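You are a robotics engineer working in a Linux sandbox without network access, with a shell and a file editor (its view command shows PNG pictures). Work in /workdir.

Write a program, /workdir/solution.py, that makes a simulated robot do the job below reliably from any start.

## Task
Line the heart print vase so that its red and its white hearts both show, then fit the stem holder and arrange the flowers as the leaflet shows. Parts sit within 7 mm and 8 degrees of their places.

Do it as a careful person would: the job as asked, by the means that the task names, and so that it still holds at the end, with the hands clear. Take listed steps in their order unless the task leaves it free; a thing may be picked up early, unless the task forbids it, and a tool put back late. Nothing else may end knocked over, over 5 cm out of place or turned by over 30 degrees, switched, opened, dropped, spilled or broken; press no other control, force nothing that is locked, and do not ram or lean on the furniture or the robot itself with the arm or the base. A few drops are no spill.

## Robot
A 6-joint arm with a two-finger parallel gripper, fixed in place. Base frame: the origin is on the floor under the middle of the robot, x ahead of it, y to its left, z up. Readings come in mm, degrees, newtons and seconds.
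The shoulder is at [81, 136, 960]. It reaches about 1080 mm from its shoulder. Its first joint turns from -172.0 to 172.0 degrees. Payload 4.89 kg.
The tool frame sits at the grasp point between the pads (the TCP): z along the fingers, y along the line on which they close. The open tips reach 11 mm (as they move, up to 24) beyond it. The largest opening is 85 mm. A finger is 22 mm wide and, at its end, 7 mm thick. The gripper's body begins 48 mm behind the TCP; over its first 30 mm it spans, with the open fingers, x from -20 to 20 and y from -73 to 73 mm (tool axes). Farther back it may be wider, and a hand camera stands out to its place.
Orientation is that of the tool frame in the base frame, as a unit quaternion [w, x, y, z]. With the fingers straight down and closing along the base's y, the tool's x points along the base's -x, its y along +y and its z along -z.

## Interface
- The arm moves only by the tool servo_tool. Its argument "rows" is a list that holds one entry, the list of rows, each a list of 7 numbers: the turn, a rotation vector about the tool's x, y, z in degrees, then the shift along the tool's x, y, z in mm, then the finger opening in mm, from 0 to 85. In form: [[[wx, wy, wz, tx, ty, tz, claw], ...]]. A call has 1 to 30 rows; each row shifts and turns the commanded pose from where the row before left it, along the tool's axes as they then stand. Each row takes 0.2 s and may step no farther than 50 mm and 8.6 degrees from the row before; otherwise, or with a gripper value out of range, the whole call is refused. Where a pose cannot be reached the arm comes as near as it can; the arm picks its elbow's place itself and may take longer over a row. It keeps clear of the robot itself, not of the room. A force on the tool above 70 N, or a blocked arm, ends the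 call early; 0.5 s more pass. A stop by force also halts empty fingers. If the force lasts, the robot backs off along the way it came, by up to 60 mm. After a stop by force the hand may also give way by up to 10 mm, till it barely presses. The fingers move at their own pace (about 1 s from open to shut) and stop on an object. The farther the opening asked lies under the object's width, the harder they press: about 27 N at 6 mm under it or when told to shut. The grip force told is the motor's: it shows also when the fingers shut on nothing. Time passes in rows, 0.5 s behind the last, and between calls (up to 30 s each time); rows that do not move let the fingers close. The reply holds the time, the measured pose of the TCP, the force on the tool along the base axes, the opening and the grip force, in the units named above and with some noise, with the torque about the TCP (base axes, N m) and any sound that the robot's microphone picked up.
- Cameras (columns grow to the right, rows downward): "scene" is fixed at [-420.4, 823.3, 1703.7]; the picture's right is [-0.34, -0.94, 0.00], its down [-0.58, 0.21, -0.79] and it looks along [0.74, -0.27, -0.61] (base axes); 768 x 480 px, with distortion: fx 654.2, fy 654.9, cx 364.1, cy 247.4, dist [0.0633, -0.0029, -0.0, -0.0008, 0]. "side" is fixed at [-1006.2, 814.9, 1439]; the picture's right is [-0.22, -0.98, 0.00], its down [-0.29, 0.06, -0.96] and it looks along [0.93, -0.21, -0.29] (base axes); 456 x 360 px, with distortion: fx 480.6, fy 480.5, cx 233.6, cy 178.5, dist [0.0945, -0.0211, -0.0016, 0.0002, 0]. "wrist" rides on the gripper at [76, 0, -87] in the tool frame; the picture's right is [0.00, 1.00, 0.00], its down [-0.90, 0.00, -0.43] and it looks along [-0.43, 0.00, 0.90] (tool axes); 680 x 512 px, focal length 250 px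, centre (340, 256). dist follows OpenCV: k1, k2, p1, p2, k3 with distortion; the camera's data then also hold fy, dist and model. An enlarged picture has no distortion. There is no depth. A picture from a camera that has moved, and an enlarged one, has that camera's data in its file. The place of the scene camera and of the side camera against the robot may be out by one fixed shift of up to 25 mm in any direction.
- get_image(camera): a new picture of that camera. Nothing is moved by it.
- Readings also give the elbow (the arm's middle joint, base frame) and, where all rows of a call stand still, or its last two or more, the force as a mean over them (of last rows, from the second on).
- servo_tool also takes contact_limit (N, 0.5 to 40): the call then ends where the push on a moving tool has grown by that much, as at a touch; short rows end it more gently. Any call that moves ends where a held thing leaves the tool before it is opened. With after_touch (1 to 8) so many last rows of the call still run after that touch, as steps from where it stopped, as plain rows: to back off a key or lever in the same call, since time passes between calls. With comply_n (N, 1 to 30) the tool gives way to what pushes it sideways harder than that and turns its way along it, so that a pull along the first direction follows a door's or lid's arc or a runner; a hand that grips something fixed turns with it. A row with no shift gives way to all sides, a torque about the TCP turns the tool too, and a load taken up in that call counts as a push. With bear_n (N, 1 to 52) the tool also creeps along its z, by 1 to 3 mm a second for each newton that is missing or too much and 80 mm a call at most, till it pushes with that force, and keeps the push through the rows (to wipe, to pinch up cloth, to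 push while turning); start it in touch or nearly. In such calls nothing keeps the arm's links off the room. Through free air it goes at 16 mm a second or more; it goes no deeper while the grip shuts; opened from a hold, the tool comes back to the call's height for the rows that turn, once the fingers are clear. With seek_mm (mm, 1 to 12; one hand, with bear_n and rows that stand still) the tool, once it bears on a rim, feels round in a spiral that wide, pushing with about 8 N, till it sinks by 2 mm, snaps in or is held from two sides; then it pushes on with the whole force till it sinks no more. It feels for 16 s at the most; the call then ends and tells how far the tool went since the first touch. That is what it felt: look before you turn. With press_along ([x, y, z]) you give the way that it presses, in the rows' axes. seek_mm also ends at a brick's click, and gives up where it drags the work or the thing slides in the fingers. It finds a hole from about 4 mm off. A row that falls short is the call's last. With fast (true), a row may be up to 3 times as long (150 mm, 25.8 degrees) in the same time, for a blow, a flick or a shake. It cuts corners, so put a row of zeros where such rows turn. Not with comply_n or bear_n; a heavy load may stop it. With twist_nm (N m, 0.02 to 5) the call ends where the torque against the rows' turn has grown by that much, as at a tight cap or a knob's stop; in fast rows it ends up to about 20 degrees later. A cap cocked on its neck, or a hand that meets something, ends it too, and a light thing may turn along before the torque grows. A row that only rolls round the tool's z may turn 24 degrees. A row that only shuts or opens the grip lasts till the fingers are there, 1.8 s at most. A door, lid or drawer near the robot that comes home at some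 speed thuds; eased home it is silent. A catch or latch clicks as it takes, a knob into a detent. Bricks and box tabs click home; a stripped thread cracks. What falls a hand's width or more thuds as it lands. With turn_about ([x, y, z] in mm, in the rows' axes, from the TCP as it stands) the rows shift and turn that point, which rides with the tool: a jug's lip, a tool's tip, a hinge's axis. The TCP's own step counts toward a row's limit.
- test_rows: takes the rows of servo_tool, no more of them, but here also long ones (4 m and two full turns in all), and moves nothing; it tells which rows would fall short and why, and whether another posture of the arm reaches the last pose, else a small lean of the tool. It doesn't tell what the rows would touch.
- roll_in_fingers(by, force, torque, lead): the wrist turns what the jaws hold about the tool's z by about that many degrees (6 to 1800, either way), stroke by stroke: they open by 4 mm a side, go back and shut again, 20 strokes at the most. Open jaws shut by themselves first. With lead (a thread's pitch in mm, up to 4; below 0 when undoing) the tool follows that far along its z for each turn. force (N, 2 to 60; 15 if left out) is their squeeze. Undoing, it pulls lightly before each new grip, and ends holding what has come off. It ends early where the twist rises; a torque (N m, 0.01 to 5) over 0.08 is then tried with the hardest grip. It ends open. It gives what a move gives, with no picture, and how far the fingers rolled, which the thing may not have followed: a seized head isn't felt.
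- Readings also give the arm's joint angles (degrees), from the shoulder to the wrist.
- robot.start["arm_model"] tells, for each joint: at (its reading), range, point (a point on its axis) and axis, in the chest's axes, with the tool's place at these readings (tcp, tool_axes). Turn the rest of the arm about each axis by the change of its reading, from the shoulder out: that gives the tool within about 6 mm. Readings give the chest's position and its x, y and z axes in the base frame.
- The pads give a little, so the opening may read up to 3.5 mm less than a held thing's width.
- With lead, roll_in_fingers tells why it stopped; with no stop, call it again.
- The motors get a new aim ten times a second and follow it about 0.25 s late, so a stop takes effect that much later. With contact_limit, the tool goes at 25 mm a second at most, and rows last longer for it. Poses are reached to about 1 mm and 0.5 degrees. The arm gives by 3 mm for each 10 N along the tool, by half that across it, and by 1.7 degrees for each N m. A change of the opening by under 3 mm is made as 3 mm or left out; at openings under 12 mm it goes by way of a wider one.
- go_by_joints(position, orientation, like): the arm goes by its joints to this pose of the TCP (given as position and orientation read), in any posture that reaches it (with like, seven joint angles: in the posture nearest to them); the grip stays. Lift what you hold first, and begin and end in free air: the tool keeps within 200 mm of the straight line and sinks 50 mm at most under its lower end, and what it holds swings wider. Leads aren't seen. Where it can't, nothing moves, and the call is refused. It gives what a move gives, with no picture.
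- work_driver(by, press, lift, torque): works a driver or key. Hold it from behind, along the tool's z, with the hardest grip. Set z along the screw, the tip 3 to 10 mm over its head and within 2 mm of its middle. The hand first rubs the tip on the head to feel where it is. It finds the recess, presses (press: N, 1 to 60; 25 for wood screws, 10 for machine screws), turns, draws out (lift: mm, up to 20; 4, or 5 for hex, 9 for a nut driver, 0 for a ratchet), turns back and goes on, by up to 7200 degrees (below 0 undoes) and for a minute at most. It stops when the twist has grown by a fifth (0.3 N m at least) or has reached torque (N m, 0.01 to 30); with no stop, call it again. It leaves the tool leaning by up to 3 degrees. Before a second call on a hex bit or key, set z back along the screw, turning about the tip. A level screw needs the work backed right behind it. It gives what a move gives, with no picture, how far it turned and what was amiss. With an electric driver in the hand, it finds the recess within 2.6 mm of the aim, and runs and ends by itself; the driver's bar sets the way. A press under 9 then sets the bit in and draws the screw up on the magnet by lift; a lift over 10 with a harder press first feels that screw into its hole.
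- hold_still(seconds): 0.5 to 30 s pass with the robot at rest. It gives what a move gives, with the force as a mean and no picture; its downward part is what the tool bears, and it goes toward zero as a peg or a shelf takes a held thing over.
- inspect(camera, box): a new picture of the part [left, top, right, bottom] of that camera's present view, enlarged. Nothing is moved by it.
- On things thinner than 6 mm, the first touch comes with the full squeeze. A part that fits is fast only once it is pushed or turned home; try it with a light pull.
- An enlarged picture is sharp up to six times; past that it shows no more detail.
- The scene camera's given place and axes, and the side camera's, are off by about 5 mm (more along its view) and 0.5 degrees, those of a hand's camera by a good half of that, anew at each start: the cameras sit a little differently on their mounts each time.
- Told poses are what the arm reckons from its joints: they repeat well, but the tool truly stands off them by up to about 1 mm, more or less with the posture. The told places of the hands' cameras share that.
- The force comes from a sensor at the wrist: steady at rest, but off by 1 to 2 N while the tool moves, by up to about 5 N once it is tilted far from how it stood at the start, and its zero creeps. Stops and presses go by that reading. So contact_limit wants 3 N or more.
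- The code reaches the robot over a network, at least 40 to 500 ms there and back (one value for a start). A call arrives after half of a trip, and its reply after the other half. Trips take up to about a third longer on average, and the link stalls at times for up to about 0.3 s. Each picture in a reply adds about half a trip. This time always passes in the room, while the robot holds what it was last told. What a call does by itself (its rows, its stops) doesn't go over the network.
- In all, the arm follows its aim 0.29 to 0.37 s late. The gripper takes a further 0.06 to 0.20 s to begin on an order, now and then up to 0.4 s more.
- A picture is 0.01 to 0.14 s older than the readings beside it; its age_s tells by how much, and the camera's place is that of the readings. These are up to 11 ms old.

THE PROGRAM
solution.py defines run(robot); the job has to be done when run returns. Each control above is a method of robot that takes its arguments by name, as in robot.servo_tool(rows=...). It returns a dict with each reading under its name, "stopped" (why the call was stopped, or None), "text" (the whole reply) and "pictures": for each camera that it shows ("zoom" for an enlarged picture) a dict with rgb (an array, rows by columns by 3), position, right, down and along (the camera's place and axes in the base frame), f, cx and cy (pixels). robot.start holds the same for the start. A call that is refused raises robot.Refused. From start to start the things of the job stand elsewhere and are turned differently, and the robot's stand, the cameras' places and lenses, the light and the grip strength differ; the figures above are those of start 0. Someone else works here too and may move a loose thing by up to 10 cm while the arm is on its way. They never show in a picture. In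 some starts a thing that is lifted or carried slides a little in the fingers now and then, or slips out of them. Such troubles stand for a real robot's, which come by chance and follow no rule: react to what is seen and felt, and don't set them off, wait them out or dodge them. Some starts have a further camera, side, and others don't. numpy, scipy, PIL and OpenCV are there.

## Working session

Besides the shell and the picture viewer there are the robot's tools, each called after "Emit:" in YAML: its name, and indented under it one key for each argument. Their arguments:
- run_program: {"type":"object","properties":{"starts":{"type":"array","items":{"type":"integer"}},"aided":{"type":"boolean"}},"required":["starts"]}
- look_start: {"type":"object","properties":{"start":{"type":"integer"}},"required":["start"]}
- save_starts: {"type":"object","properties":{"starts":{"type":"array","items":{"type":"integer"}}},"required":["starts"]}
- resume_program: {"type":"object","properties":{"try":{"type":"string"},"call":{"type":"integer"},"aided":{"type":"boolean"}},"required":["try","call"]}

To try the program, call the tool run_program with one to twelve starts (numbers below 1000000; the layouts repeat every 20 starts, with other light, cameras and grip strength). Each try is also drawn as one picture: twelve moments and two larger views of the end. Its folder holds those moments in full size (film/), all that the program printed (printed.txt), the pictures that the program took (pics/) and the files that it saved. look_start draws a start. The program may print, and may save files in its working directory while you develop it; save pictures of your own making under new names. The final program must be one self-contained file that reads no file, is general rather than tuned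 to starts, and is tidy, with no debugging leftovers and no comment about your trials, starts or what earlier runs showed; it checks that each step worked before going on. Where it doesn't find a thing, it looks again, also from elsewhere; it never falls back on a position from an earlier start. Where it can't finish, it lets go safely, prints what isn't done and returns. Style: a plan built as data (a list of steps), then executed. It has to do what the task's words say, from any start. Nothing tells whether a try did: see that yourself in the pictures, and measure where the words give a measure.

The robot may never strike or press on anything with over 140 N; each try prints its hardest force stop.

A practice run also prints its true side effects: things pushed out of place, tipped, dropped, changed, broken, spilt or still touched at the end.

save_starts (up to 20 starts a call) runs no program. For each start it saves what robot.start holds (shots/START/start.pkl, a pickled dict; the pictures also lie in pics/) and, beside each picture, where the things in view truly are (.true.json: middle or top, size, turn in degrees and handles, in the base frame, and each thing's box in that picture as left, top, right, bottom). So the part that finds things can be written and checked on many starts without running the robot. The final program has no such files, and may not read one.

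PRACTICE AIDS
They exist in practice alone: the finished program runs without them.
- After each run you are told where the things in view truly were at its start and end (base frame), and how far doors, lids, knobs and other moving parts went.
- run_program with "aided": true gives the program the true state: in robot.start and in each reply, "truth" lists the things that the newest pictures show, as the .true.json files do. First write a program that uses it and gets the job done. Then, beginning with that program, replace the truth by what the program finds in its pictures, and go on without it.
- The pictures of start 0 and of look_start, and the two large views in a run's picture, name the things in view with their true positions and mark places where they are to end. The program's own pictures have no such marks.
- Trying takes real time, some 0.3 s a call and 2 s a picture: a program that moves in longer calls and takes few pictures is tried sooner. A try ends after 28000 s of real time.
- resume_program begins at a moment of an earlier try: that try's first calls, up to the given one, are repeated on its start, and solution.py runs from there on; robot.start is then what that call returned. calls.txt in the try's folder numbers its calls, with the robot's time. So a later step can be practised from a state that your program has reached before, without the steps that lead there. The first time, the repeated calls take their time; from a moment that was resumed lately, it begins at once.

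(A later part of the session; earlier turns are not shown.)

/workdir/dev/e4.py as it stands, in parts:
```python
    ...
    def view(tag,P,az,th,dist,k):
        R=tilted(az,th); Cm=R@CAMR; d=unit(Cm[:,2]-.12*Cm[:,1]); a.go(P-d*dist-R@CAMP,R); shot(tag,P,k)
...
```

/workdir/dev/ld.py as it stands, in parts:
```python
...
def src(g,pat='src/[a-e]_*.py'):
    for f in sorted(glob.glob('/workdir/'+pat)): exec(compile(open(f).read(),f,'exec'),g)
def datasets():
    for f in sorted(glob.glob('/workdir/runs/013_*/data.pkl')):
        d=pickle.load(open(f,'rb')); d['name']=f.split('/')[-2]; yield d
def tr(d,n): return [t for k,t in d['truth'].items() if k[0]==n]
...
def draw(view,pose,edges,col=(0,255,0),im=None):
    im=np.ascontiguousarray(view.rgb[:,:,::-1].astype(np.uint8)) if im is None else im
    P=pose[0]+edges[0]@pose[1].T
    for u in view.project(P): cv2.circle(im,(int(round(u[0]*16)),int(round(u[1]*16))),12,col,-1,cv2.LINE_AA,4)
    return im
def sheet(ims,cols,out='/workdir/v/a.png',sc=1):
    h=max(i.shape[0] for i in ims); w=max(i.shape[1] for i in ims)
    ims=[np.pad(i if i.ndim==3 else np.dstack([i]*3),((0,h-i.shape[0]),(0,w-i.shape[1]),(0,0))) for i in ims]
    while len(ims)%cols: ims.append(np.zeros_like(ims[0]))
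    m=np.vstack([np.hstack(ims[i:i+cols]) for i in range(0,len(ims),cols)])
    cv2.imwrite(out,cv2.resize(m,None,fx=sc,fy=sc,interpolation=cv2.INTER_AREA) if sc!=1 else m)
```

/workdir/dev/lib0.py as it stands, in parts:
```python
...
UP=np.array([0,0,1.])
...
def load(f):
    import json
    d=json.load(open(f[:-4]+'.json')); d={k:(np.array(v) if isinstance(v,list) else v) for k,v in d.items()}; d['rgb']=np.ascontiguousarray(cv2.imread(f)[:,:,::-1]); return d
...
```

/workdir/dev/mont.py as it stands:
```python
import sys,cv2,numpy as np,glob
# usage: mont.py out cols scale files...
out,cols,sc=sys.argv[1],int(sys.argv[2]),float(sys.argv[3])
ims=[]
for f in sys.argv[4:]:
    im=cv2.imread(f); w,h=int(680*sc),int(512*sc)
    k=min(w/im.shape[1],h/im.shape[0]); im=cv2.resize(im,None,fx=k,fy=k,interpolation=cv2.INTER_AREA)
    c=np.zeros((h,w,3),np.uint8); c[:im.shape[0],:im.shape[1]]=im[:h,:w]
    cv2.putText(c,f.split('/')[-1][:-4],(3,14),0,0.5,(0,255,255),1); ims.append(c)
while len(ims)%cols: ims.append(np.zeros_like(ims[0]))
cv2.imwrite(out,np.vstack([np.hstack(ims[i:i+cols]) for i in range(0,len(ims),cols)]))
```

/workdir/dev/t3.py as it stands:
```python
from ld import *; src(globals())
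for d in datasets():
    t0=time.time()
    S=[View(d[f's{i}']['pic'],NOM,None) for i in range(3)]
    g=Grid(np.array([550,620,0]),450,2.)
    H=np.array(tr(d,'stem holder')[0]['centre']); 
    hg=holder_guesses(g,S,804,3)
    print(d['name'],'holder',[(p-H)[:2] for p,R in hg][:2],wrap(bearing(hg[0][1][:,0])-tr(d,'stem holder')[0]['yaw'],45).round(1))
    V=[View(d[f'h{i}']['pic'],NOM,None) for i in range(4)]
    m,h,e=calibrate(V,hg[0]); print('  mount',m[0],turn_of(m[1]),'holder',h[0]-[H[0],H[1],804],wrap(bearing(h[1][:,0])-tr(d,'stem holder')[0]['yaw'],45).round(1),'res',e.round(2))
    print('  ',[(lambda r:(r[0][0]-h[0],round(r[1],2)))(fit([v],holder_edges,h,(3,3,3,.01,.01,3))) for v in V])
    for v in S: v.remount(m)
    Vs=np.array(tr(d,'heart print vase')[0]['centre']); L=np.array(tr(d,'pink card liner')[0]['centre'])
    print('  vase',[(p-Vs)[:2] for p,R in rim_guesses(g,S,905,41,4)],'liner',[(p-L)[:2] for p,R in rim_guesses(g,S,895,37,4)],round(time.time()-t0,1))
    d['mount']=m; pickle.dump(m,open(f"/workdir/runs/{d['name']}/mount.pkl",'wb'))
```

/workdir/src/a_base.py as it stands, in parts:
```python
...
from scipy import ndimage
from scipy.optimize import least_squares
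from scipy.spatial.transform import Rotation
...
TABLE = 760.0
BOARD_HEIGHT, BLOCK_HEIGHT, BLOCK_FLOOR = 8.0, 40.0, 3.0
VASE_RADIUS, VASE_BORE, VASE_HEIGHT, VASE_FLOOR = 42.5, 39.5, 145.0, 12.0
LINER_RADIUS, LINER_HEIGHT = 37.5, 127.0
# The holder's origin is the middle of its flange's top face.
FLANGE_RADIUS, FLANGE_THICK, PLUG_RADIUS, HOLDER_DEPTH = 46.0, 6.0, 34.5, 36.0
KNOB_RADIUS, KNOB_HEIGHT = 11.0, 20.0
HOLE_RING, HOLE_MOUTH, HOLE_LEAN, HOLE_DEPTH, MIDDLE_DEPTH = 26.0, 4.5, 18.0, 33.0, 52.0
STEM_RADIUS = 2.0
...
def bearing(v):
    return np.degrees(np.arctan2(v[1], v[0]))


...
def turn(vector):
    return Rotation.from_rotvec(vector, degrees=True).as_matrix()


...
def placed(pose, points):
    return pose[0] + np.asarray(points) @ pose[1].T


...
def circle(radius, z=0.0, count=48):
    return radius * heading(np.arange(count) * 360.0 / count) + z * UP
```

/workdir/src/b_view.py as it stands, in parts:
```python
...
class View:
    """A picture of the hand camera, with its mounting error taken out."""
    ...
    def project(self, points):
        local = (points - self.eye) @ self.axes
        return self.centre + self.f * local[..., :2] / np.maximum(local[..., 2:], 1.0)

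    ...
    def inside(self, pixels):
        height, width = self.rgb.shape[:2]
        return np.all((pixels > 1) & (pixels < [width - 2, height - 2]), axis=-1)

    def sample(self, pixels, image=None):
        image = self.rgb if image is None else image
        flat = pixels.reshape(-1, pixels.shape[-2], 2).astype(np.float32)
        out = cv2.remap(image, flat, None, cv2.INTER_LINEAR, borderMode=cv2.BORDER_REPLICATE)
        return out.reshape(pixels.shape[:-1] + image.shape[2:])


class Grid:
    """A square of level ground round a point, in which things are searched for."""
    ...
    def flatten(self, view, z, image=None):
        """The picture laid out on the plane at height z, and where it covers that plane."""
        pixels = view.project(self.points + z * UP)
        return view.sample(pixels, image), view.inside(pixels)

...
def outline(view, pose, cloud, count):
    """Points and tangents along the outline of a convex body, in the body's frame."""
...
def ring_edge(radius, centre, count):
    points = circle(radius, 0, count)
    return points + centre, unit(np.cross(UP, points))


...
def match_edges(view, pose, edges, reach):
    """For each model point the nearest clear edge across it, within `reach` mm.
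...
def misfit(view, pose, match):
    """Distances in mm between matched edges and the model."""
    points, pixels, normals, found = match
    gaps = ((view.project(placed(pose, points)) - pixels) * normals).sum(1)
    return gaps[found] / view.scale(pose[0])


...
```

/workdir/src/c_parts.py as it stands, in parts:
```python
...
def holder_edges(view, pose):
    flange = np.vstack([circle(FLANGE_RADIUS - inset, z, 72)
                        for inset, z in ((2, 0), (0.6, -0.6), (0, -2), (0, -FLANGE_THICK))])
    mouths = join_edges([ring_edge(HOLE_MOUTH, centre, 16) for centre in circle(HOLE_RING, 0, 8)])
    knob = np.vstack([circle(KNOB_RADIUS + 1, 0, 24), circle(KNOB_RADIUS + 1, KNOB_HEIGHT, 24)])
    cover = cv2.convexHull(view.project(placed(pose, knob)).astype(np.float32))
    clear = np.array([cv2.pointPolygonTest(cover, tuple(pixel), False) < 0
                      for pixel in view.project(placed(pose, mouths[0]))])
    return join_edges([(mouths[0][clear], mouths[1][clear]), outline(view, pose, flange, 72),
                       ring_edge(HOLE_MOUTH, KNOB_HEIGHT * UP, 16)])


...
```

View /workdir/v/a.png

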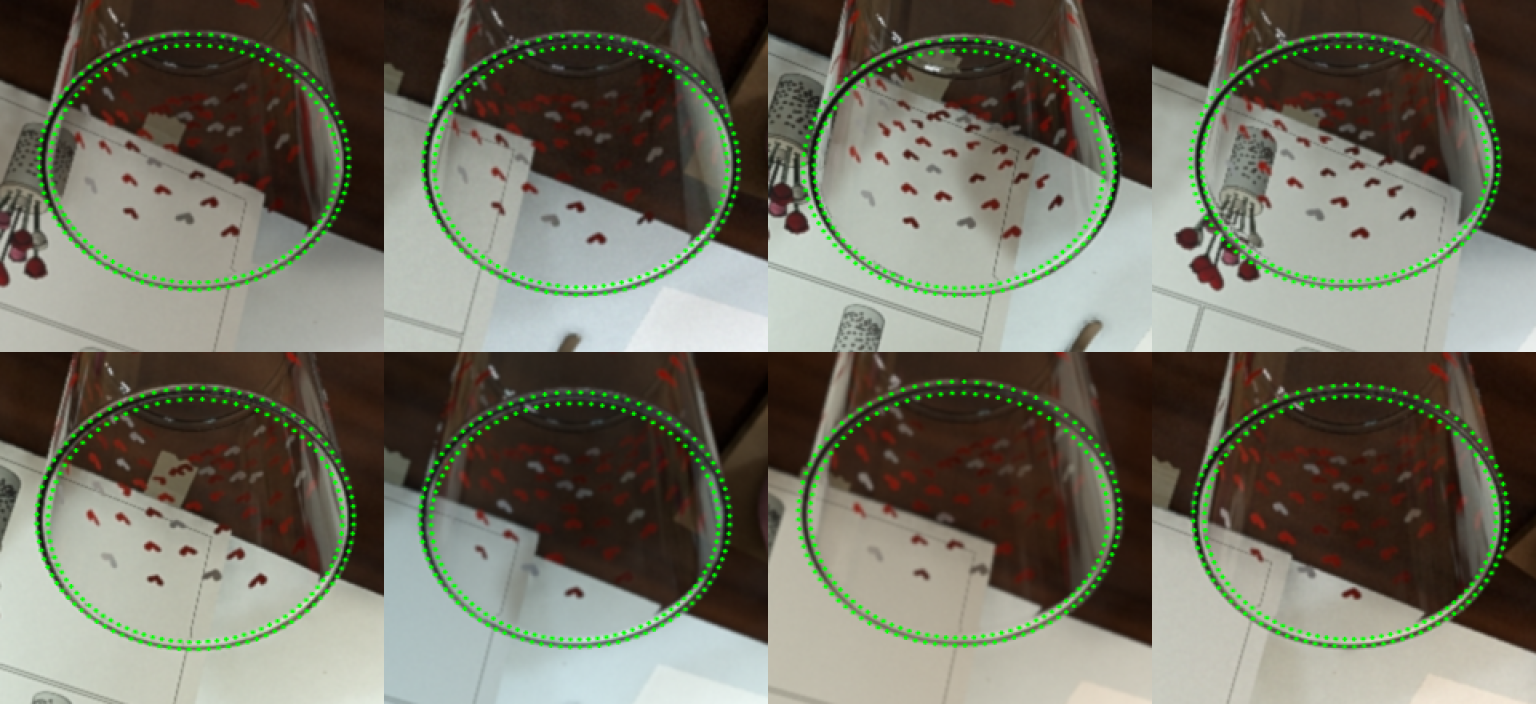

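```bash
cd /workdir && cat > dev/t5.py <<'E'
from ld import *; src(globals())
# radial residual of each model part
R={}
for d in datasets():
    m=pickle.load(open(f"/workdir/runs/{d['name']}/mount.pkl",'rb'))
    L=np.array(tr(d,'pink card liner')[0]['centre']); L[2]=895
    H=np.array(tr(d,'stem holder')[0]['centre']); H[2]=804
    d['lv']=View(d['l0']['pic'],m,None); d['L']=L
    d['hv']=[View(d[f'h{i}']['pic'],m,None) for i in range(4)]; d['H']=(H,turn(UP*tr(d,'stem holder')[0]['yaw']))
    R[d['name']]=d
for r,h in ((37.5,127),(37.2,127),(37,127),(36.7,127),(37.2,126),(37.2,128)):
    LINER_RADIUS,LINER_HEIGHT=r,h
    o=[fit([d['lv']],liner_edges,(d['L'],LEVEL),(3,3,3,.01,.01,.01)) for d in R.values()]
    e=np.array([p[0]-d['L'] for (p,q),d in zip(o,R.values())]); print(r,h,e.mean(0),e.std(0),np.mean([q for p,q in o]).round(3))
def test(tag):
    o=[fit([v],holder_edges,d['H'],(3,3,3,.01,.01,3)) for d in list(R.values())[:5] for v in d['hv']]
    e=np.array([p[0] for p,q in o]).reshape(5,4,3)-np.array([d['H'][0] for d in list(R.values())[:5]])[:,None]
    print(tag,e.mean(0).ravel(),np.mean([q for p,q in o]).round(3))
test('base')
for n,vs in (('HOLE_MOUTH',(4.2,4.8,5.1)),('HOLE_RING',(25.6,26.4,26.8)),('FLANGE_RADIUS',(45.6,46.4)),('KNOB_HEIGHT',(19,21)),('FLANGE_THICK',(4,5,7))):
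    old=globals()[n]
    for v in vs: globals()[n]=v; test(f'{n} {v}')
    globals()[n]=old
E
cd dev && python3 t5.py
```

```text
37.5 127 [ 0.61  0.92 -2.4 ] [0.64 0.39 0.88] 0.83
37.2 127 [ 0.29  0.19 -1.67] [0.66 0.38 0.9 ] 0.79
37 127 [ 0.22 -0.21 -1.29] [0.67 0.33 0.88] 0.752
36.7 127 [-0.02 -0.87 -0.56] [0.59 0.41 0.81] 0.738
37.2 126 [-0.16 -0.27 -1.13] [0.61 0.39 0.87] 0.832
37.2 128 [ 0.95  0.78 -2.35] [0.65 0.36 0.85] 0.739
base [-0.17 -0.13  0.23 -0.3  -0.1   0.04 -0.11 -0.21  0.4  -0.31 -0.43  0.58] 0.644
HOLE_MOUTH 4.2 [-0.24 -0.17  0.32 -0.3  -0.07  0.13 -0.11 -0.2   0.36 -0.24 -0.28  0.42] 0.674
HOLE_MOUTH 4.8 [-0.18 -0.17  0.42 -0.3  -0.1  -0.01 -0.1  -0.21  0.49 -0.33 -0.41  0.57] 0.616
HOLE_MOUTH 5.1 [-0.21 -0.18  0.44 -0.32 -0.1   0.07 -0.1  -0.22  0.53 -0.29 -0.34  0.49] 0.59
HOLE_RING 25.6 [-0.22 -0.16  0.33 -0.3  -0.07  0.13 -0.1  -0.19  0.37 -0.17 -0.17  0.31] 0.617
HOLE_RING 26.4 [-0.23 -0.19  0.45 -0.31 -0.11 -0.   -0.08 -0.31  0.6  -0.55 -0.63  0.79] 0.685
HOLE_RING 26.8 [-0.45 -0.26  0.82 -0.34 -0.19  0.35 -0.01 -0.4   0.76 -0.6  -0.74  0.86] 0.862
FLANGE_RADIUS 45.6 [-1.49 -0.52  2.39 -0.53 -0.6   1.58  0.46 -1.74  2.52 -1.59 -2.02  1.96] 0.66
FLANGE_RADIUS 46.4 [ 1.09  0.23 -1.75  0.06  0.74 -1.95 -0.67  1.29 -1.64  0.97  1.22 -0.87] 0.629
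KNOB_HEIGHT 19 [-0.18 -0.15  0.29 -0.3  -0.1   0.03 -0.11 -0.2   0.39 -0.31 -0.45  0.6 ] 0.662
KNOB_HEIGHT 21 [-0.18 -0.14  0.27 -0.3  -0.1   0.04 -0.1  -0.22  0.43 -0.32 -0.44  0.6 ] 0.63
FLANGE_THICK 4 [-1.83 -0.68  2.17 -0.41 -0.29  0.34  0.69 -2.36  2.56 -4.49 -5.77  4.8 ] 0.63
FLANGE_THICK 5 [-0.87 -0.37  1.04 -0.28 -0.01 -0.12  0.23 -1.14  1.32 -2.24 -2.87  2.3 ] 0.652
FLANGE_THICK 7 [ 0.43  0.07 -0.43 -0.21  0.12 -0.24 -0.48  0.63 -0.37  0.89  1.19 -0.37] 0.629
```

```bash
cd /workdir && cat > dev/t6.py <<'E'
exec(open('t5.py').read().split('for r,h in')[0])
def test(tag):
    o=[fit([v],holder_edges,d['H'],(3,3,3,.01,.01,3)) for d in list(R.values())[:5] for v in d['hv']]
    e=np.array([p[0] for p,q in o]).reshape(5,4,3)-np.array([d['H'][0] for d in list(R.values())[:5]])[:,None]
    print(tag,e.mean(0).ravel(),np.mean([q for p,q in o]).round(3))
HOLE_RING=27.
test('base')
for n,vs in (('HOLE_MOUTH',(4.0,4.2,4.35)),('HOLE_RING',(26.8,27.2,27.4)),('KNOB_HEIGHT',(18,19,))):
    old=globals()[n]
    for v in vs: globals()[n]=v; test(f'{n} {v}')
    globals()[n]=old
ims=[]
d=list(R.values())[0]
for v in d['hv']:
    p,q=fit([v],holder_edges,d['H'],(3,3,3,.01,.01,3)); u=v.project(p[0]).astype(int)
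    ims.append(draw(v,p,holder_edges(v,p))[max(0,u[1]-190):u[1]+190,u[0]-190:u[0]+190])
sheet(ims,2,sc=1.7)
for r,h in ((37.5,126),(37.5,125),(37.3,125.5),(37.3,125),(37.3,124)):
    LINER_RADIUS,LINER_HEIGHT=r,h
    o=[fit([d['lv']],liner_edges,(d['L'],LEVEL),(3,3,3,.01,.01,.01)) for d in R.values()]
    e=np.array([p[0]-d['L'] for (p,q),d in zip(o,R.values())]); print(r,h,e.mean(0),e.std(0),np.mean([q for p,q in o]).round(3))
E
cd dev && python3 t6.py
```

```text
base [-0.44 -0.23  0.78 -0.33 -0.21  0.36 -0.03 -0.35  0.66 -0.44 -0.56  0.7 ] 0.919
HOLE_MOUTH 4.0 [-0.16 -0.14  0.32 -0.29 -0.11  0.04 -0.11 -0.2   0.48 -0.29 -0.31  0.51] 0.761
HOLE_MOUTH 4.2 [-0.21 -0.17  0.41 -0.3  -0.12  0.13 -0.11 -0.29  0.6  -0.35 -0.38  0.56] 0.82
HOLE_MOUTH 4.35 [-0.35 -0.21  0.65 -0.33 -0.16  0.31 -0.04 -0.39  0.74 -0.44 -0.52  0.68] 0.896
HOLE_RING 26.8 [-0.45 -0.26  0.82 -0.34 -0.19  0.35 -0.01 -0.4   0.76 -0.6  -0.74  0.86] 0.862
HOLE_RING 27.2 [-0.21 -0.16  0.41 -0.29 -0.15  0.15 -0.1  -0.15  0.39 -0.16 -0.2   0.4 ] 0.921
HOLE_RING 27.4 [ 0.09 -0.06 -0.06 -0.24 -0.02 -0.17 -0.19  0.07  0.1   0.09  0.13  0.14] 0.924
KNOB_HEIGHT 18 [-0.45 -0.23  0.82 -0.33 -0.21  0.37 -0.02 -0.37  0.7  -0.45 -0.56  0.71] 0.92
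KNOB_HEIGHT 19 [-0.44 -0.24  0.8  -0.33 -0.2   0.35 -0.02 -0.35  0.66 -0.43 -0.56  0.7 ] 0.94
37.5 126 [ 0.23  0.43 -1.93] [0.66 0.4  0.85] 0.818
37.5 125 [-0.04 -0.   -1.61] [0.64 0.39 0.81] 0.786
37.3 125.5 [-0.23 -0.29 -1.15] [0.64 0.4  0.85] 0.824
37.3 125 [-0.38 -0.52 -0.97] [0.64 0.4  0.83] 0.812
37.3 124 [-0.62 -0.91 -0.69] [0.6  0.38 0.77] 0.778
```

View /workdir/v/a.png

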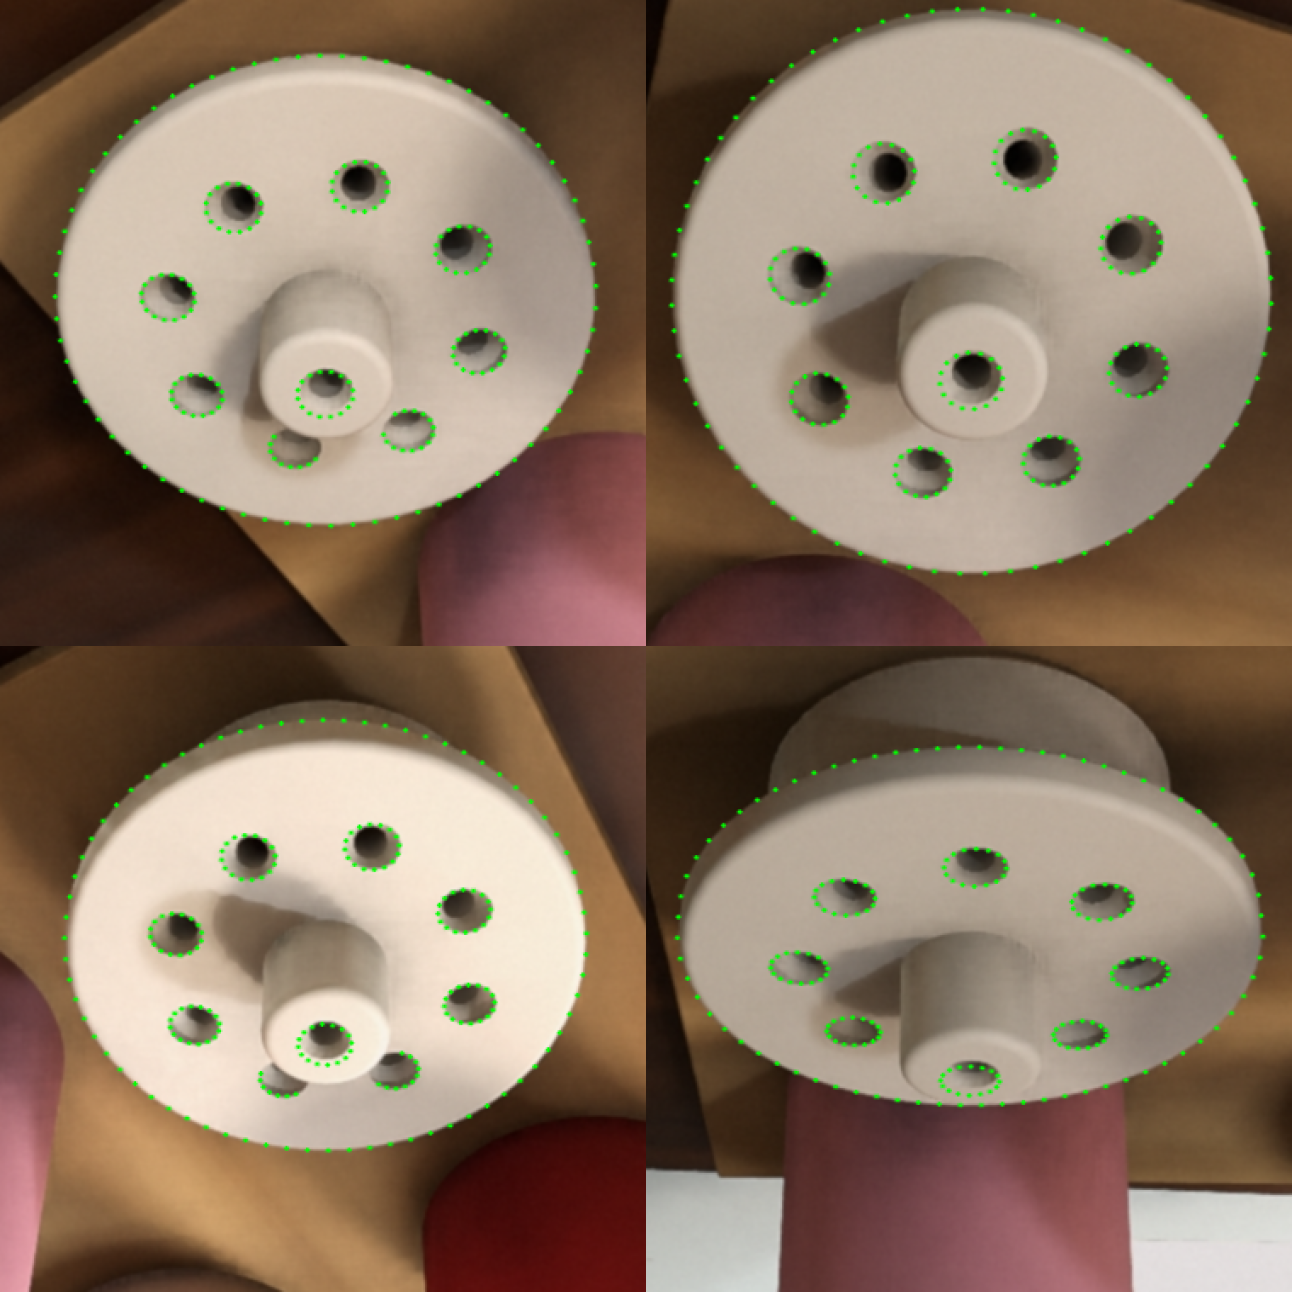

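```bash
cd /workdir && python3 - <<'E'
import re
s=open('src/a_base.py').read()
s=s.replace("LINER_RADIUS, LINER_HEIGHT = 37.5, 127.0","LINER_RADIUS, LINER_HEIGHT = 37.4, 126.0")
s=s.replace("KNOB_RADIUS, KNOB_HEIGHT = 11.0, 20.0","KNOB_RADIUS, KNOB_HEIGHT, KNOB_MOUTH = 11.0, 19.3, 4.0")
s=s.replace("HOLE_RING, HOLE_MOUTH, HOLE_LEAN, HOLE_DEPTH, MIDDLE_DEPTH = 26.0, 4.5, 18.0, 33.0, 52.0","HOLE_RING, HOLE_LEAN, HOLE_DEPTH, MIDDLE_DEPTH = 26.3, 18.0, 33.0, 52.0\nMOUTH_RING, HOLE_MOUTH = 27.2, 4.5")
open('src/a_base.py','w').write(s)
s=open('src/c_parts.py').read()
s=s.replace("circle(HOLE_RING, 0, 8)","circle(MOUTH_RING, 0, 8)").replace("ring_edge(HOLE_MOUTH, KNOB_HEIGHT","ring_edge(KNOB_MOUTH, KNOB_HEIGHT")
open('src/c_parts.py','w').write(s)
E
cat > dev/t7.py <<'E'
from ld import *; src(globals())
ims=[]
for d in list(datasets())[:8]:
    m=pickle.load(open(f"/workdir/runs/{d['name']}/mount.pkl",'rb'))
    S=[View(d[k]['pic'],m,None) for k in('s0','s1','k0','k1')]
    B=np.array(tr(d,'stem block')[0]['centre']) if tr(d,'stem block') else np.array([645,495,0])
    g=Grid(B,170,1.)
    def green(v):
        r,gg,b=np.moveaxis(v.rgb,2,0); return np.clip((gg-np.maximum(r,b))/(gg+10)/0.2,0,1)
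    sc=[np.mean([g.flatten(v,z,green(v))[0] for z in range(803,860,4)],0) for v in S]
    ims+= [(np.clip(np.mean(sc,0)*1.3,0,1)*255).astype(np.uint8)[::-1]]
    # colours of heads
    out=[]
    for n,z in (('red rose',915),('pink rosebud',884),('white rosebud',884),('heart pick',947)):
        cs=[]
        for t in tr(d,n)[:2]:
            P=np.r_[t['centre'][:2],z]+np.random.randn(60,3)*3
            cs.append(np.median(np.concatenate([v.sample(v.project(P)) for v in S]),0).round().astype(int).tolist())
        out.append(f'{n[:3]}{cs}')
    P=np.concatenate([np.array(t['centre'])*[1,1,0]+UP*np.arange(805,830,2)[:,None] for t in tr(d,'white rosebud')])
    print(d['name'],*out,'stem',np.median(S[2].sample(S[2].project(P)),0).round(), 'heartyaw',tr(d,'heart pick')[0]['yaw'],[t['yaw'] for t in tr(d,'stem block')],tr(d,'heart print vase')[0]['yaw'])
sheet(ims,4,sc=1)
E
cd dev && python3 t3.py | grep -v '^   \[' && python3 t7.py
```

```text
013_start20 holder [array([ 1., -3.]), array([ 439., -203.])] 0.1
  mount [ 0.04  1.23 -1.12] [-0.06  0.08  0.02] holder [ 0.41 -0.1   0.16] 0.1 res 0.11
  vase [array([-1., -1.]), array([105., -77.]), array([-141.,  163.]), array([ 111., -117.])] liner [array([ 1., -3.]), array([ 139., -169.]), array([ -55., -161.]), array([-163.,   -3.])] 1.3
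013_start22 holder [array([-3.,  0.]), array([ 447., -172.])] 0.1
  mount [0.05 1.2  3.23] [ 0.02 -0.02 -0.01] holder [-0.11 -0.11  0.54] 0.2 res 0.09
  vase [array([-1.,  1.]), array([-99.,  99.]), array([105., -87.]), array([ 191., -165.])] liner [array([ 0., -1.]), array([-94.,  81.]), array([ -88., -129.]), array([-164.,    1.])] 1.3
013_start23 holder [array([-4.,  3.]), array([202., -35.])] -0.3
  mount [-1.47  0.2   0.45] [ 0.02 -0.09 -0.02] holder [-1.14  0.24  1.06] -0.5 res 0.1
  vase [array([0., 0.]), array([  90., -100.]), array([-232.,  -28.]), array([304., 134.])] liner [array([0., 0.]), array([-80.,  94.]), array([-162.,   24.]), array([-102., -116.])] 1.3
013_start26 holder [array([ 3., -8.]), array([ 417., -182.])] 0.5
  mount [ 1.08  2.99 -4.59] [-0.04  0.09  0.02] holder [ 0.41 -0.76 -0.33] 0.3 res 0.12
  vase [array([1., 0.]), array([-201.,   16.]), array([-145.,  160.]), array([ 129., -126.])] liner [array([ 1., -5.]), array([ -69., -151.]), array([-161.,  -29.]), array([ -41., -175.])] 1.3
013_start29 holder [array([-6., -1.]), array([ 444., -189.])] -0.2
  mount [-0.96  2.07  4.04] [-0.07 -0.01 -0.  ] holder [-0.58 -0.07  0.61] -0.1 res 0.11
  vase [array([0., 2.]), array([-162.,  166.]), array([120., -86.]), array([-230.,  122.])] liner [array([ 0., -2.]), array([ -88., -128.]), array([-162.,   22.]), array([ -58., -152.])] 1.3
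013_start30 holder [array([ 0., -1.]), array([ 448., -163.])] -0.2
  mount [-0.24  1.99 -0.75] [-0.05  0.01 -0.01] holder [0.61 0.63 0.97] -0.2 res 0.1
  vase [array([3., 2.]), array([ 167., -126.]), array([123., -90.]), array([-171.,  -18.])] liner [array([ 2., -1.]), array([ -88., -121.]), array([ -58., -145.]), array([-160.,   23.])] 1.3
013_start33 holder [array([-3., -3.]), array([ 193., -129.])] -0.3
  mount [-0.1   1.3   5.88] [-0.09 -0.02 -0.02] holder [-0.04 -0.25  0.15] -0.8 res 0.11
  vase [array([ 0., -1.]), array([-136.,  171.]), array([-292.,  187.]), array([-224.,  261.])] liner [array([ 0., -4.]), array([-164.,    4.]), array([-90.,  80.]), array([-116., -128.])] 1.2
013_start37 holder [array([-5., -1.]), array([ 479., -215.])] -0.3
  mount [-1.79  3.44  1.26] [-0.04 -0.14 -0.05] holder [-0.31 -0.09  0.3 ] -0.1 res 0.13
  vase [array([-1.,  2.]), array([-99., 146.]), array([-79.,  26.]), array([ 193., -136.])] liner [array([-1.,  1.]), array([-157.,   49.]), array([ -95., -119.]), array([ -67., -139.])] 1.3
013_start20 red[[53, 7, 8], [73, 11, 13]] pin[[67, 29, 38], [80, 38, 49]] whi[[63, 62, 57], [86, 84, 77]] hea[[152, 25, 28]] stem [27. 42. 18.] heartyaw -40.0 [-40.0] 38.0
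013_start22 red[[62, 11, 12], [74, 12, 15]] pin[[80, 39, 51], [84, 42, 54]] whi[[64, 66, 61], [86, 90, 82]] hea[[170, 30, 34]] stem [27. 45. 20.] heartyaw -48.0 [-48.0] 29.0
013_start23 red[[56, 8, 9], [71, 12, 15]] pin[[68, 32, 42], [77, 37, 49]] whi[[62, 66, 62], [76, 81, 76]] hea[[163, 27, 32]] stem [24. 40. 17.] heartyaw -46.0 [-46.0] 44.0
013_start26 red[[55, 9, 10], [73, 14, 15]] pin[[72, 35, 45], [80, 40, 52]] whi[[58, 60, 56], [74, 78, 74]] hea[[161, 27, 30]] stem [36. 59. 27.] heartyaw -44.0 [-44.0] 27.0
013_start29 red[[65, 11, 13], [74, 13, 15]] pin[[68, 34, 43], [84, 43, 55]] whi[[66, 70, 63], [84, 88, 81]] hea[[180, 31, 35]] stem [32. 49. 23.] heartyaw -56.0 [-56.0] 51.0
013_start30 red[[51, 8, 11], [73, 15, 18]] pin[[65, 34, 47], [74, 39, 54]] whi[[52, 60, 60], [81, 93, 93]] hea[[143, 23, 28]] stem [25. 43. 20.] heartyaw -31.0 [-31.0] 22.0
013_start33 red[[57, 7, 8], [64, 9, 9]] pin[[72, 31, 39], [85, 39, 44]] whi[[68, 67, 60], [80, 73, 60]] hea[[151, 26, 27]] stem [28. 41. 16.] heartyaw -48.0 [-48.0] 51.0
013_start37 red[[64, 12, 13], [73, 13, 15]] pin[[73, 35, 45], [85, 41, 54]] whi[[66, 68, 62], [90, 91, 84]] hea[[179, 35, 37]] stem [30. 42. 17.] heartyaw -50.0 [-50.0] 24.0
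```

View /workdir/v/a.png

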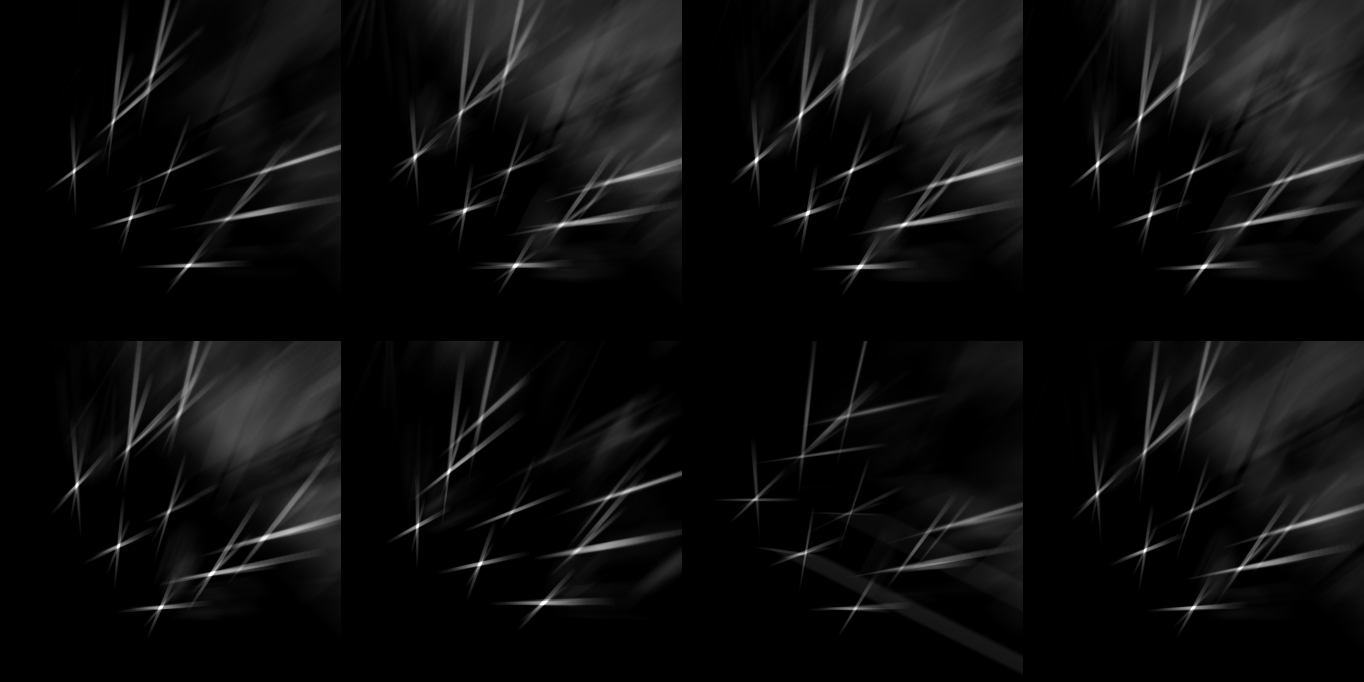

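```bash
cd /workdir && cat > src/d_stems.py <<'E'
# ---------------------------------------------------------------- flowers and heart pick

@dataclass(frozen=True)
class Kind:
    name: str
    colour: str
    length: float       # from the stem's tip to the top of the head
    head: float         # half the head's width
    squeeze: float      # the opening that holds it
    stem_colour: str = "green"


ROSE = Kind("red rose", "red", 169.0, 19.0, 24.0)
PINK_BUD = Kind("pink rosebud", "pink", 135.0, 15.5, 20.0)
WHITE_BUD = Kind("white rosebud", "white", 135.0, 15.5, 20.0)
HEART = Kind("heart pick", "red", 201.0, 25.0, 44.0, "pale")
BUNCH = [HEART] + 2 * [WHITE_BUD] + 2 * [PINK_BUD] + 4 * [ROSE]
BLOCK_HOLES = np.array([[x, y, 0.0] for y in (-62, 0, 62) for x in (-75, 0, 75)])


def ramp(value, low, high):
    return np.clip((value - low) / (high - low), 0, 1)


def likeness(rgb, colour):
    """How much each pixel looks like a colour, from 0 to 1."""
    r, g, b = np.moveaxis(rgb + 4, -1, 0)
    if colour == "green":
        return ramp(1 - np.maximum(r, b) / g, 0.08, 0.22)
    if colour == "red":
        return ramp(g / r, 0.42, 0.3)
    if colour == "pink":
        return ramp(g / r, 0.3, 0.4) * ramp(g / r, 0.85, 0.75) * ramp(b / g, 1.0, 1.1)
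    low, high = np.minimum(np.minimum(r, g), b), np.maximum(np.maximum(r, g), b)
    if colour == "white":
        return ramp(low / high, 0.6, 0.75)
    return ramp(low, 20, 120)


def head_points(kind):
    """Points well inside the head; a stem's origin is its tip, and z runs up the stem."""
    if kind is HEART:
        return np.array([[0, 0, kind.length - drop] for drop in (12, 18, 24, 30)], float)
    return np.vstack([circle(7, kind.length - drop, 3) for drop in (11, 22)])


def standing_scores(grid, views):
    """For each kind, how much it seems to stand upright in the block at each cell."""
    floor = TABLE + BLOCK_FLOOR

    def swept(view, colour, points):
        image = likeness(view.rgb, colour)
        return np.mean([view.sample(view.project(grid.points + point), image)
                        * view.inside(view.project(grid.points + point)) for point in points], 0)

    bare = [z * UP for z in TABLE + BLOCK_HEIGHT + np.arange(3, 50, 9)]
    stem = np.mean([swept(v, "green", bare) for v in views], 0)
    scores = {}
    for kind in set(BUNCH):
        heads = [swept(v, kind.colour, head_points(kind) + floor * UP) for v in views]
        scores[kind] = np.min(heads, 0) ** 2 if kind is HEART else stem * np.mean(heads, 0)
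    return scores


def find_block(grid, views, kinds=None, yaws=range(-90, 90, 2)):
    """The block's pose at its holes' floor, the kinds in its holes, and each hole's score.

    `kinds` maps the numbers of the filled holes to their kinds, where these are known.
    """
    scores = {kind: cv2.blur(cv2.dilate(np.float32(score), np.ones((3, 3))), (3, 3))
              for kind, score in standing_scores(grid, views).items()}
    anything = np.max(list(scores.values()), 0)
    maps = ({hole: scores[kind] for hole, kind in kinds.items()} if kinds
            else dict.fromkeys(range(len(BLOCK_HOLES)), anything))

    def from_middle(score, offset):
        shift = np.column_stack([np.eye(2), -offset[:2] / grid.step])
        return cv2.warpAffine(score, shift, score.shape[::-1])

    def best_at(yaw):
        offsets = BLOCK_HOLES @ turn(yaw * UP).T
        total = sum(from_middle(score, offsets[hole]) for hole, score in maps.items())
        return total.max(), yaw, np.unravel_index(total.argmax(), total.shape)

    _, yaw, cell = max(map(best_at, yaws), key=lambda found: found[0])
    pose = grid.points[cell] + (TABLE + BLOCK_FLOOR) * UP, turn(yaw * UP)
    table = np.array([[from_middle(scores[kind], offset)[cell] for kind in BUNCH]
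                      for offset in BLOCK_HOLES @ pose[1].T])
    if not kinds:
        kinds = {hole: BUNCH[i] for hole, i in zip(*linear_sum_assignment(-table))}
    return pose, kinds, {hole: table[hole, BUNCH.index(kind)] for hole, kind in kinds.items()}


def heart_body():
    t = np.radians(np.arange(0, 360, 6))
    x = 16 * np.sin(t) ** 3
    z = 13 * np.cos(t) - 5 * np.cos(2 * t) - 2 * np.cos(3 * t) - np.cos(4 * t)
    size = HEART.head / 16
    middle = HEART.length - size * z.max()
    return np.vstack([np.column_stack([size * x * np.cos(u), np.full(60, 9 * np.sin(u)),
                                       middle + size * z * np.cos(u)])
                      for u in np.radians(np.arange(-75, 76, 15))])


def heart_edges(view, pose):
    """The outline of the heart's two sides; its origin is the middle of its top."""
    points, tangents = outline(view, pose, heart_body() - HEART.length * UP, 90)
    sides = np.abs(points[:, 0]) > 10
    return points[sides], tangents[sides]
E
sed -i 's/from scipy.optimize import least_squares/from scipy.optimize import least_squares, linear_sum_assignment/' src/a_base.py
cat > dev/t8.py <<'E'
from ld import *; src(globals())
ims=[]
for d in list(datasets())[:8]:
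    m=pickle.load(open(f"/workdir/runs/{d['name']}/mount.pkl",'rb'))
    B=np.array(tr(d,'stem block')[0]['centre']); by=tr(d,'stem block')[0]['yaw']
    for ks,g in ((('s0','s1','s2'),Grid([550,620],450,3.)),(('k0','k1'),Grid(B+[30,-20,0],220,1.5))):
        S=[View(d[k]['pic'],m,None) for k in ks]
        t0=time.time(); p,kinds,sc=find_block(g,S)
        print(d['name'],(p[0]-B)[:2],round(bearing(p[1][:,0])-by),''.join(k.name[0] for k in kinds.values()),np.array(list(sc.values())),round(time.time()-t0,1))
    top=placed(p,BLOCK_HOLES[7])+201*UP
    h,q=fit(S,heart_edges,(top,p[1]),(3,3,1,.5,.5,8))
    print('   heart',h[0]-np.r_[tr(d,'heart pick')[0]['centre'][:2],964],round(bearing(h[1][:,0])-by,1),round(q,2))
    for v in S:
        u=v.project(top-20*UP).astype(int); ims.append(draw(v,h,heart_edges(v,h))[max(0,u[1]-55):u[1]+55,u[0]-55:u[0]+55])
sheet(ims,4,sc=2.5)
E
cd dev && python3 t8.py
```

```text
013_start20 [1. 3.] 2 wpwrprrhr [0.55 0.31 0.19 0.33 0.22 0.1  0.34 0.97 0.05] 0.9
013_start20 [0.5 0. ] 0 wpwrprrhr [0.71 0.96 0.99 0.49 0.65 0.54 0.7  1.   0.72] 0.6
   heart [ 1.14  1.38 -1.56] -2.0 0.72
013_start22 [2. 3.] 0 wpwrprrhr [0.55 0.39 0.3  0.52 0.21 0.19 0.36 0.   0.12] 0.8
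013_start22 [-1.   1.5] 0 wpwrprrhr [0.72 0.92 0.99 0.43 0.67 0.69 0.8  1.   0.87] 0.6
   heart [ 0.21  1.41 -0.88] -2.7 0.71
013_start23 [1. 1.] 0 wpwrprrhr [0.64 0.43 0.33 0.64 0.37 0.23 0.52 0.   0.15] 0.7
013_start23 [0.5 0. ] 0 wpwrprrhr [0.82 0.92 1.   0.51 0.84 0.66 0.84 1.   0.9 ] 0.5
   heart [ 0.74  0.21 -0.28] -2.0 0.73
013_start26 [1. 0.] 0 wpwrprrhr [0.64 0.71 0.35 0.54 0.46 0.19 0.48 0.99 0.25] 0.7
013_start26 [0.5 0. ] 0 wpwrprrhr [0.8  0.92 0.98 0.64 0.72 0.54 0.75 1.   0.79] 0.6
   heart [ 1.16  0.81 -2.36] -2.6 0.69
013_start29 [-1.  1.] 0 wpwrprrhr [0.55 0.77 0.26 0.44 0.74 0.33 0.52 0.   0.19] 0.7
013_start29 [-1.  0.] 0 wpwrprrhr [0.72 0.75 0.97 0.35 0.51 1.   0.75 1.   0.99] 0.6
   heart [ 1.06  0.8  -0.72] -1.4 0.87
013_start30 [2. 0.] 1 wpwrprrhr [0.72 0.32 0.29 0.43 0.57 0.25 0.28 0.37 0.12] 0.8
013_start30 [0.5 0. ] -1 wpwrprrhr [0.71 0.99 0.97 0.94 0.57 0.38 0.89 1.   0.71] 0.6
   heart [ 4.23 -0.58 -0.1 ] 2.5 0.57
013_start33 [ 5. -1.] 0 wpwrprrhr [0.14 0.06 0.07 0.12 0.02 0.05 0.14 0.   0.05] 0.7
013_start33 [-1.  0.] 0 wpwrprrhr [0.52 0.69 0.97 0.27 0.33 0.53 0.53 1.   0.49] 0.5
   heart [ 0.62 -1.02 -1.62] 2.9 0.56
013_start37 [-1.  1.] 0 wpwrprrhr [0.43 0.62 0.18 0.3  0.47 0.17 0.35 0.1  0.12] 0.7
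013_start37 [-1.   1.5] 0 wpwrprrhr [0.68 0.8  0.98 0.41 0.53 0.79 0.8  1.   0.88] 0.5
   heart [ 1.82  1.68 -1.48] -2.4 0.78
```

View /workdir/v/a.png

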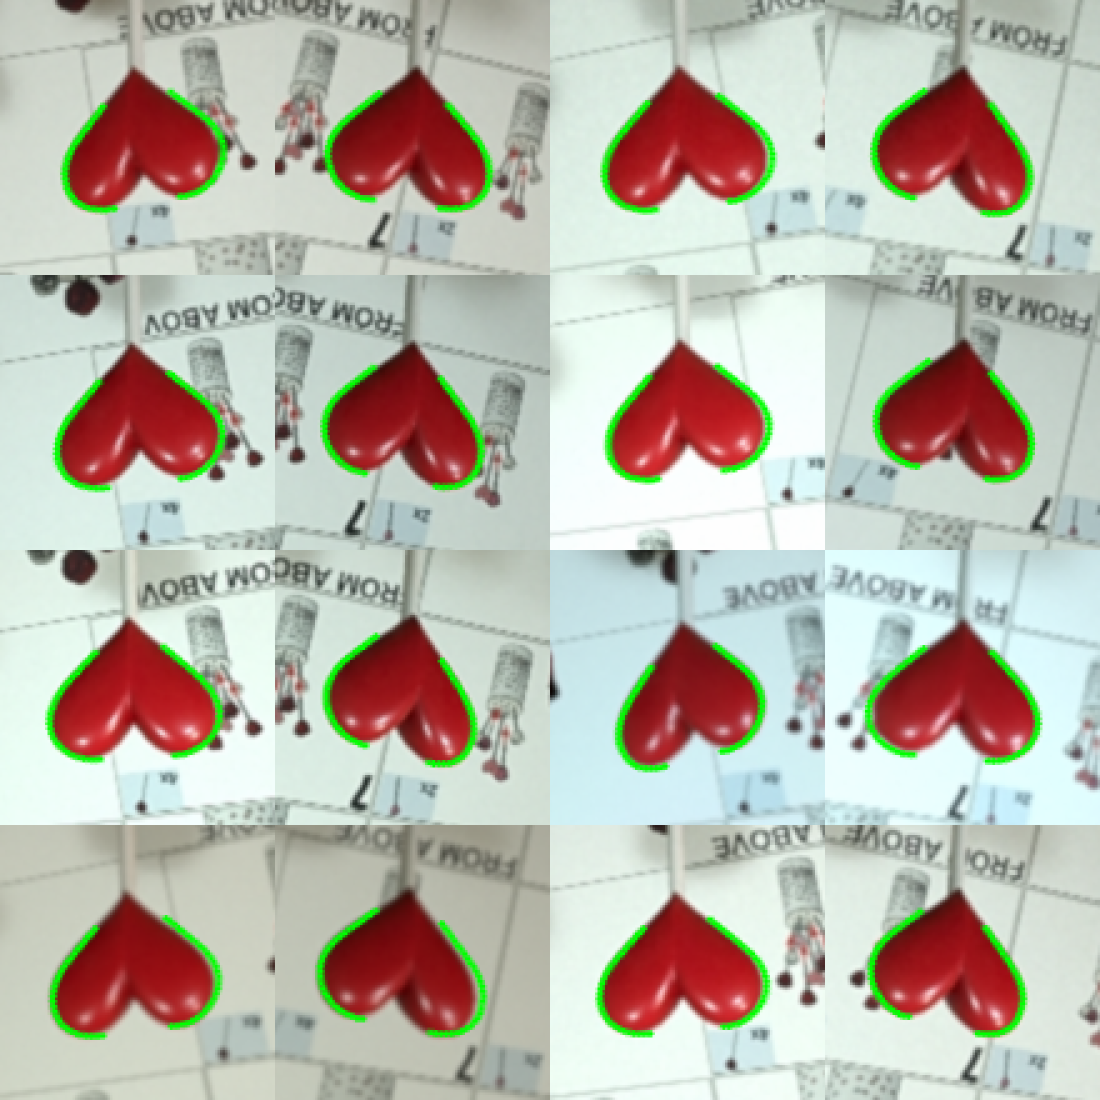

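```bash
cd /workdir && cat > dev/t9.py <<'E'
from ld import *; src(globals())
from scipy.optimize import minimize
D=[]
for d in list(datasets())[:8]:
    m=pickle.load(open(f"/workdir/runs/{d['name']}/mount.pkl",'rb'))
    by=tr(d,'stem block')[0]['yaw']
    S=[View(d[k]['pic'],m,None) for k in ('k0','k1')]
    D.append((S,np.r_[tr(d,'heart pick')[0]['centre'][:2],964.5],by))
    H=np.r_[tr(d,'stem holder')[0]['centre'][:2],804]
    c=np.median(np.concatenate([v.sample(v.project(H+circle(38))) for v in [View(d[f'h{i}']['pic'],m,None) for i in range(4)]]),0)
    P=np.concatenate([np.array(t['centre'])*[1,1,0]+UP*np.arange(805,830,2)[:,None] for t in tr(d,'white rosebud')])
    s=np.median(np.concatenate([v.sample(v.project(P)) for v in S]),0)
    v=S[0]; w=np.median(v.rgb[(v.rgb.mean(2)>150)&(v.rgb.max(2)<250)],0)
    print(d['name'],c,c/c[1],'stem',s/s[1],(s/c)/(s/c)[1],'paper',w/w[1])
par=np.array([25,11,13,9,43,0.])
def body(p):
    half,rx,rz,ry,H,sk=p
    u,w=np.meshgrid(np.radians(np.arange(0,360,10)),np.radians(np.arange(-75,76,15)))
    x=rx*np.cos(u)*np.cos(w); z=rz*np.sin(u)*np.cos(w); y=ry*np.sin(w)
    x=x+sk*z; x=x-x.max()+half
    L=np.column_stack([x.ravel(),y.ravel(),z.ravel()-rz])
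    return np.vstack([L,L*[-1,1,1],[[0,0,-H]]])
def run(p,show=False):
    B=body(p)
    def model(v,pose):
        pts,t=outline(v,pose,B,90); k=(abs(pts[:,0])>4)&((pts[:,2]<-25)|(abs(pts[:,0])>15)); return pts[k],t[k]
    E=[];ims=[]
    for S,top,by in D:
        h,q=fit(S,model,(top,turn(by*UP)),(3,3,.3,.5,.5,8),(3,1.5,1))
        E+=[np.mean(np.minimum(np.abs(misfit(v,h,match_edges(v,h,model(v,h),1.5))),1)) for v in S]
        if show:
            print(h[0]-top,round(bearing(h[1][:,0])-by,1),round(q,2))
    return np.mean(E)
r=minimize(run,par,method='Nelder-Mead',options=dict(maxfev=150,initial_simplex=np.vstack([par,par+np.diag([.7,2,2,2,3,.25])])))
print(r.x,r.fun); run(r.x,True)
E
cd dev && time python3 t9.py
```

```text
013_start20 [194.13 179.05 163.6 ] [1.08 1.   0.91] stem [0.64 1.   0.42] [0.59 1.   0.46] paper [0.99 1.   0.95]
013_start22 [201.39 194.82 180.37] [1.03 1.   0.93] stem [0.65 1.   0.45] [0.63 1.   0.49] paper [0.95 1.   0.96]
013_start23 [210.77 203.37 188.98] [1.04 1.   0.93] stem [0.62 1.   0.37] [0.59 1.   0.39] paper [0.95 1.   0.96]
013_start26 [187.94 182.07 168.84] [1.03 1.   0.93] stem [0.62 1.   0.45] [0.6  1.   0.49] paper [0.97 1.   0.95]
013_start29 [244.16 227.02 201.63] [1.08 1.   0.89] stem [0.68 1.   0.38] [0.63 1.   0.43] paper [0.97 1.   0.94]
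013_start30 [186.91 186.64 177.69] [1.   1.   0.95] stem [0.62 1.   0.47] [0.62 1.   0.49] paper [0.89 1.   1.01]
013_start33 [195.48 173.79 150.61] [1.12 1.   0.87] stem [0.69 1.   0.37] [0.62 1.   0.43] paper [1.   1.   0.92]
013_start37 [228.1  205.16 180.84] [1.11 1.   0.88] stem [0.81 1.   0.36] [0.73 1.   0.41] paper [0.98 1.   0.95]
[26.16 11.76 12.68  5.75 44.35  0.01] 0.2896243162879234
[-1.45 -1.76  0.49] -6.7 0.56
[-2.14 -0.93  0.7 ] -4.0 0.6
[-0.89 -0.91  0.45] -4.1 0.7
[-1.29 -1.4  -0.34] -6.0 0.57
[-0.67 -0.52  0.18] -1.5 0.62
[ 0.01 -2.03 -0.7 ] 6.2 0.56
[-0.2  -1.92 -0.06] -5.7 0.55
[-0.11 -0.25  0.05] -4.4 0.58
real	0m21.820s
user	0m21.847s
sys	0m0.172s
```

```bash
cd /workdir && python3 dev/mont.py v/a.png 6 0.36 runs/005_start8/pics/*_zoom.png runs/004_start8/pics/*_zoom.png
```

```text
(no output)
```

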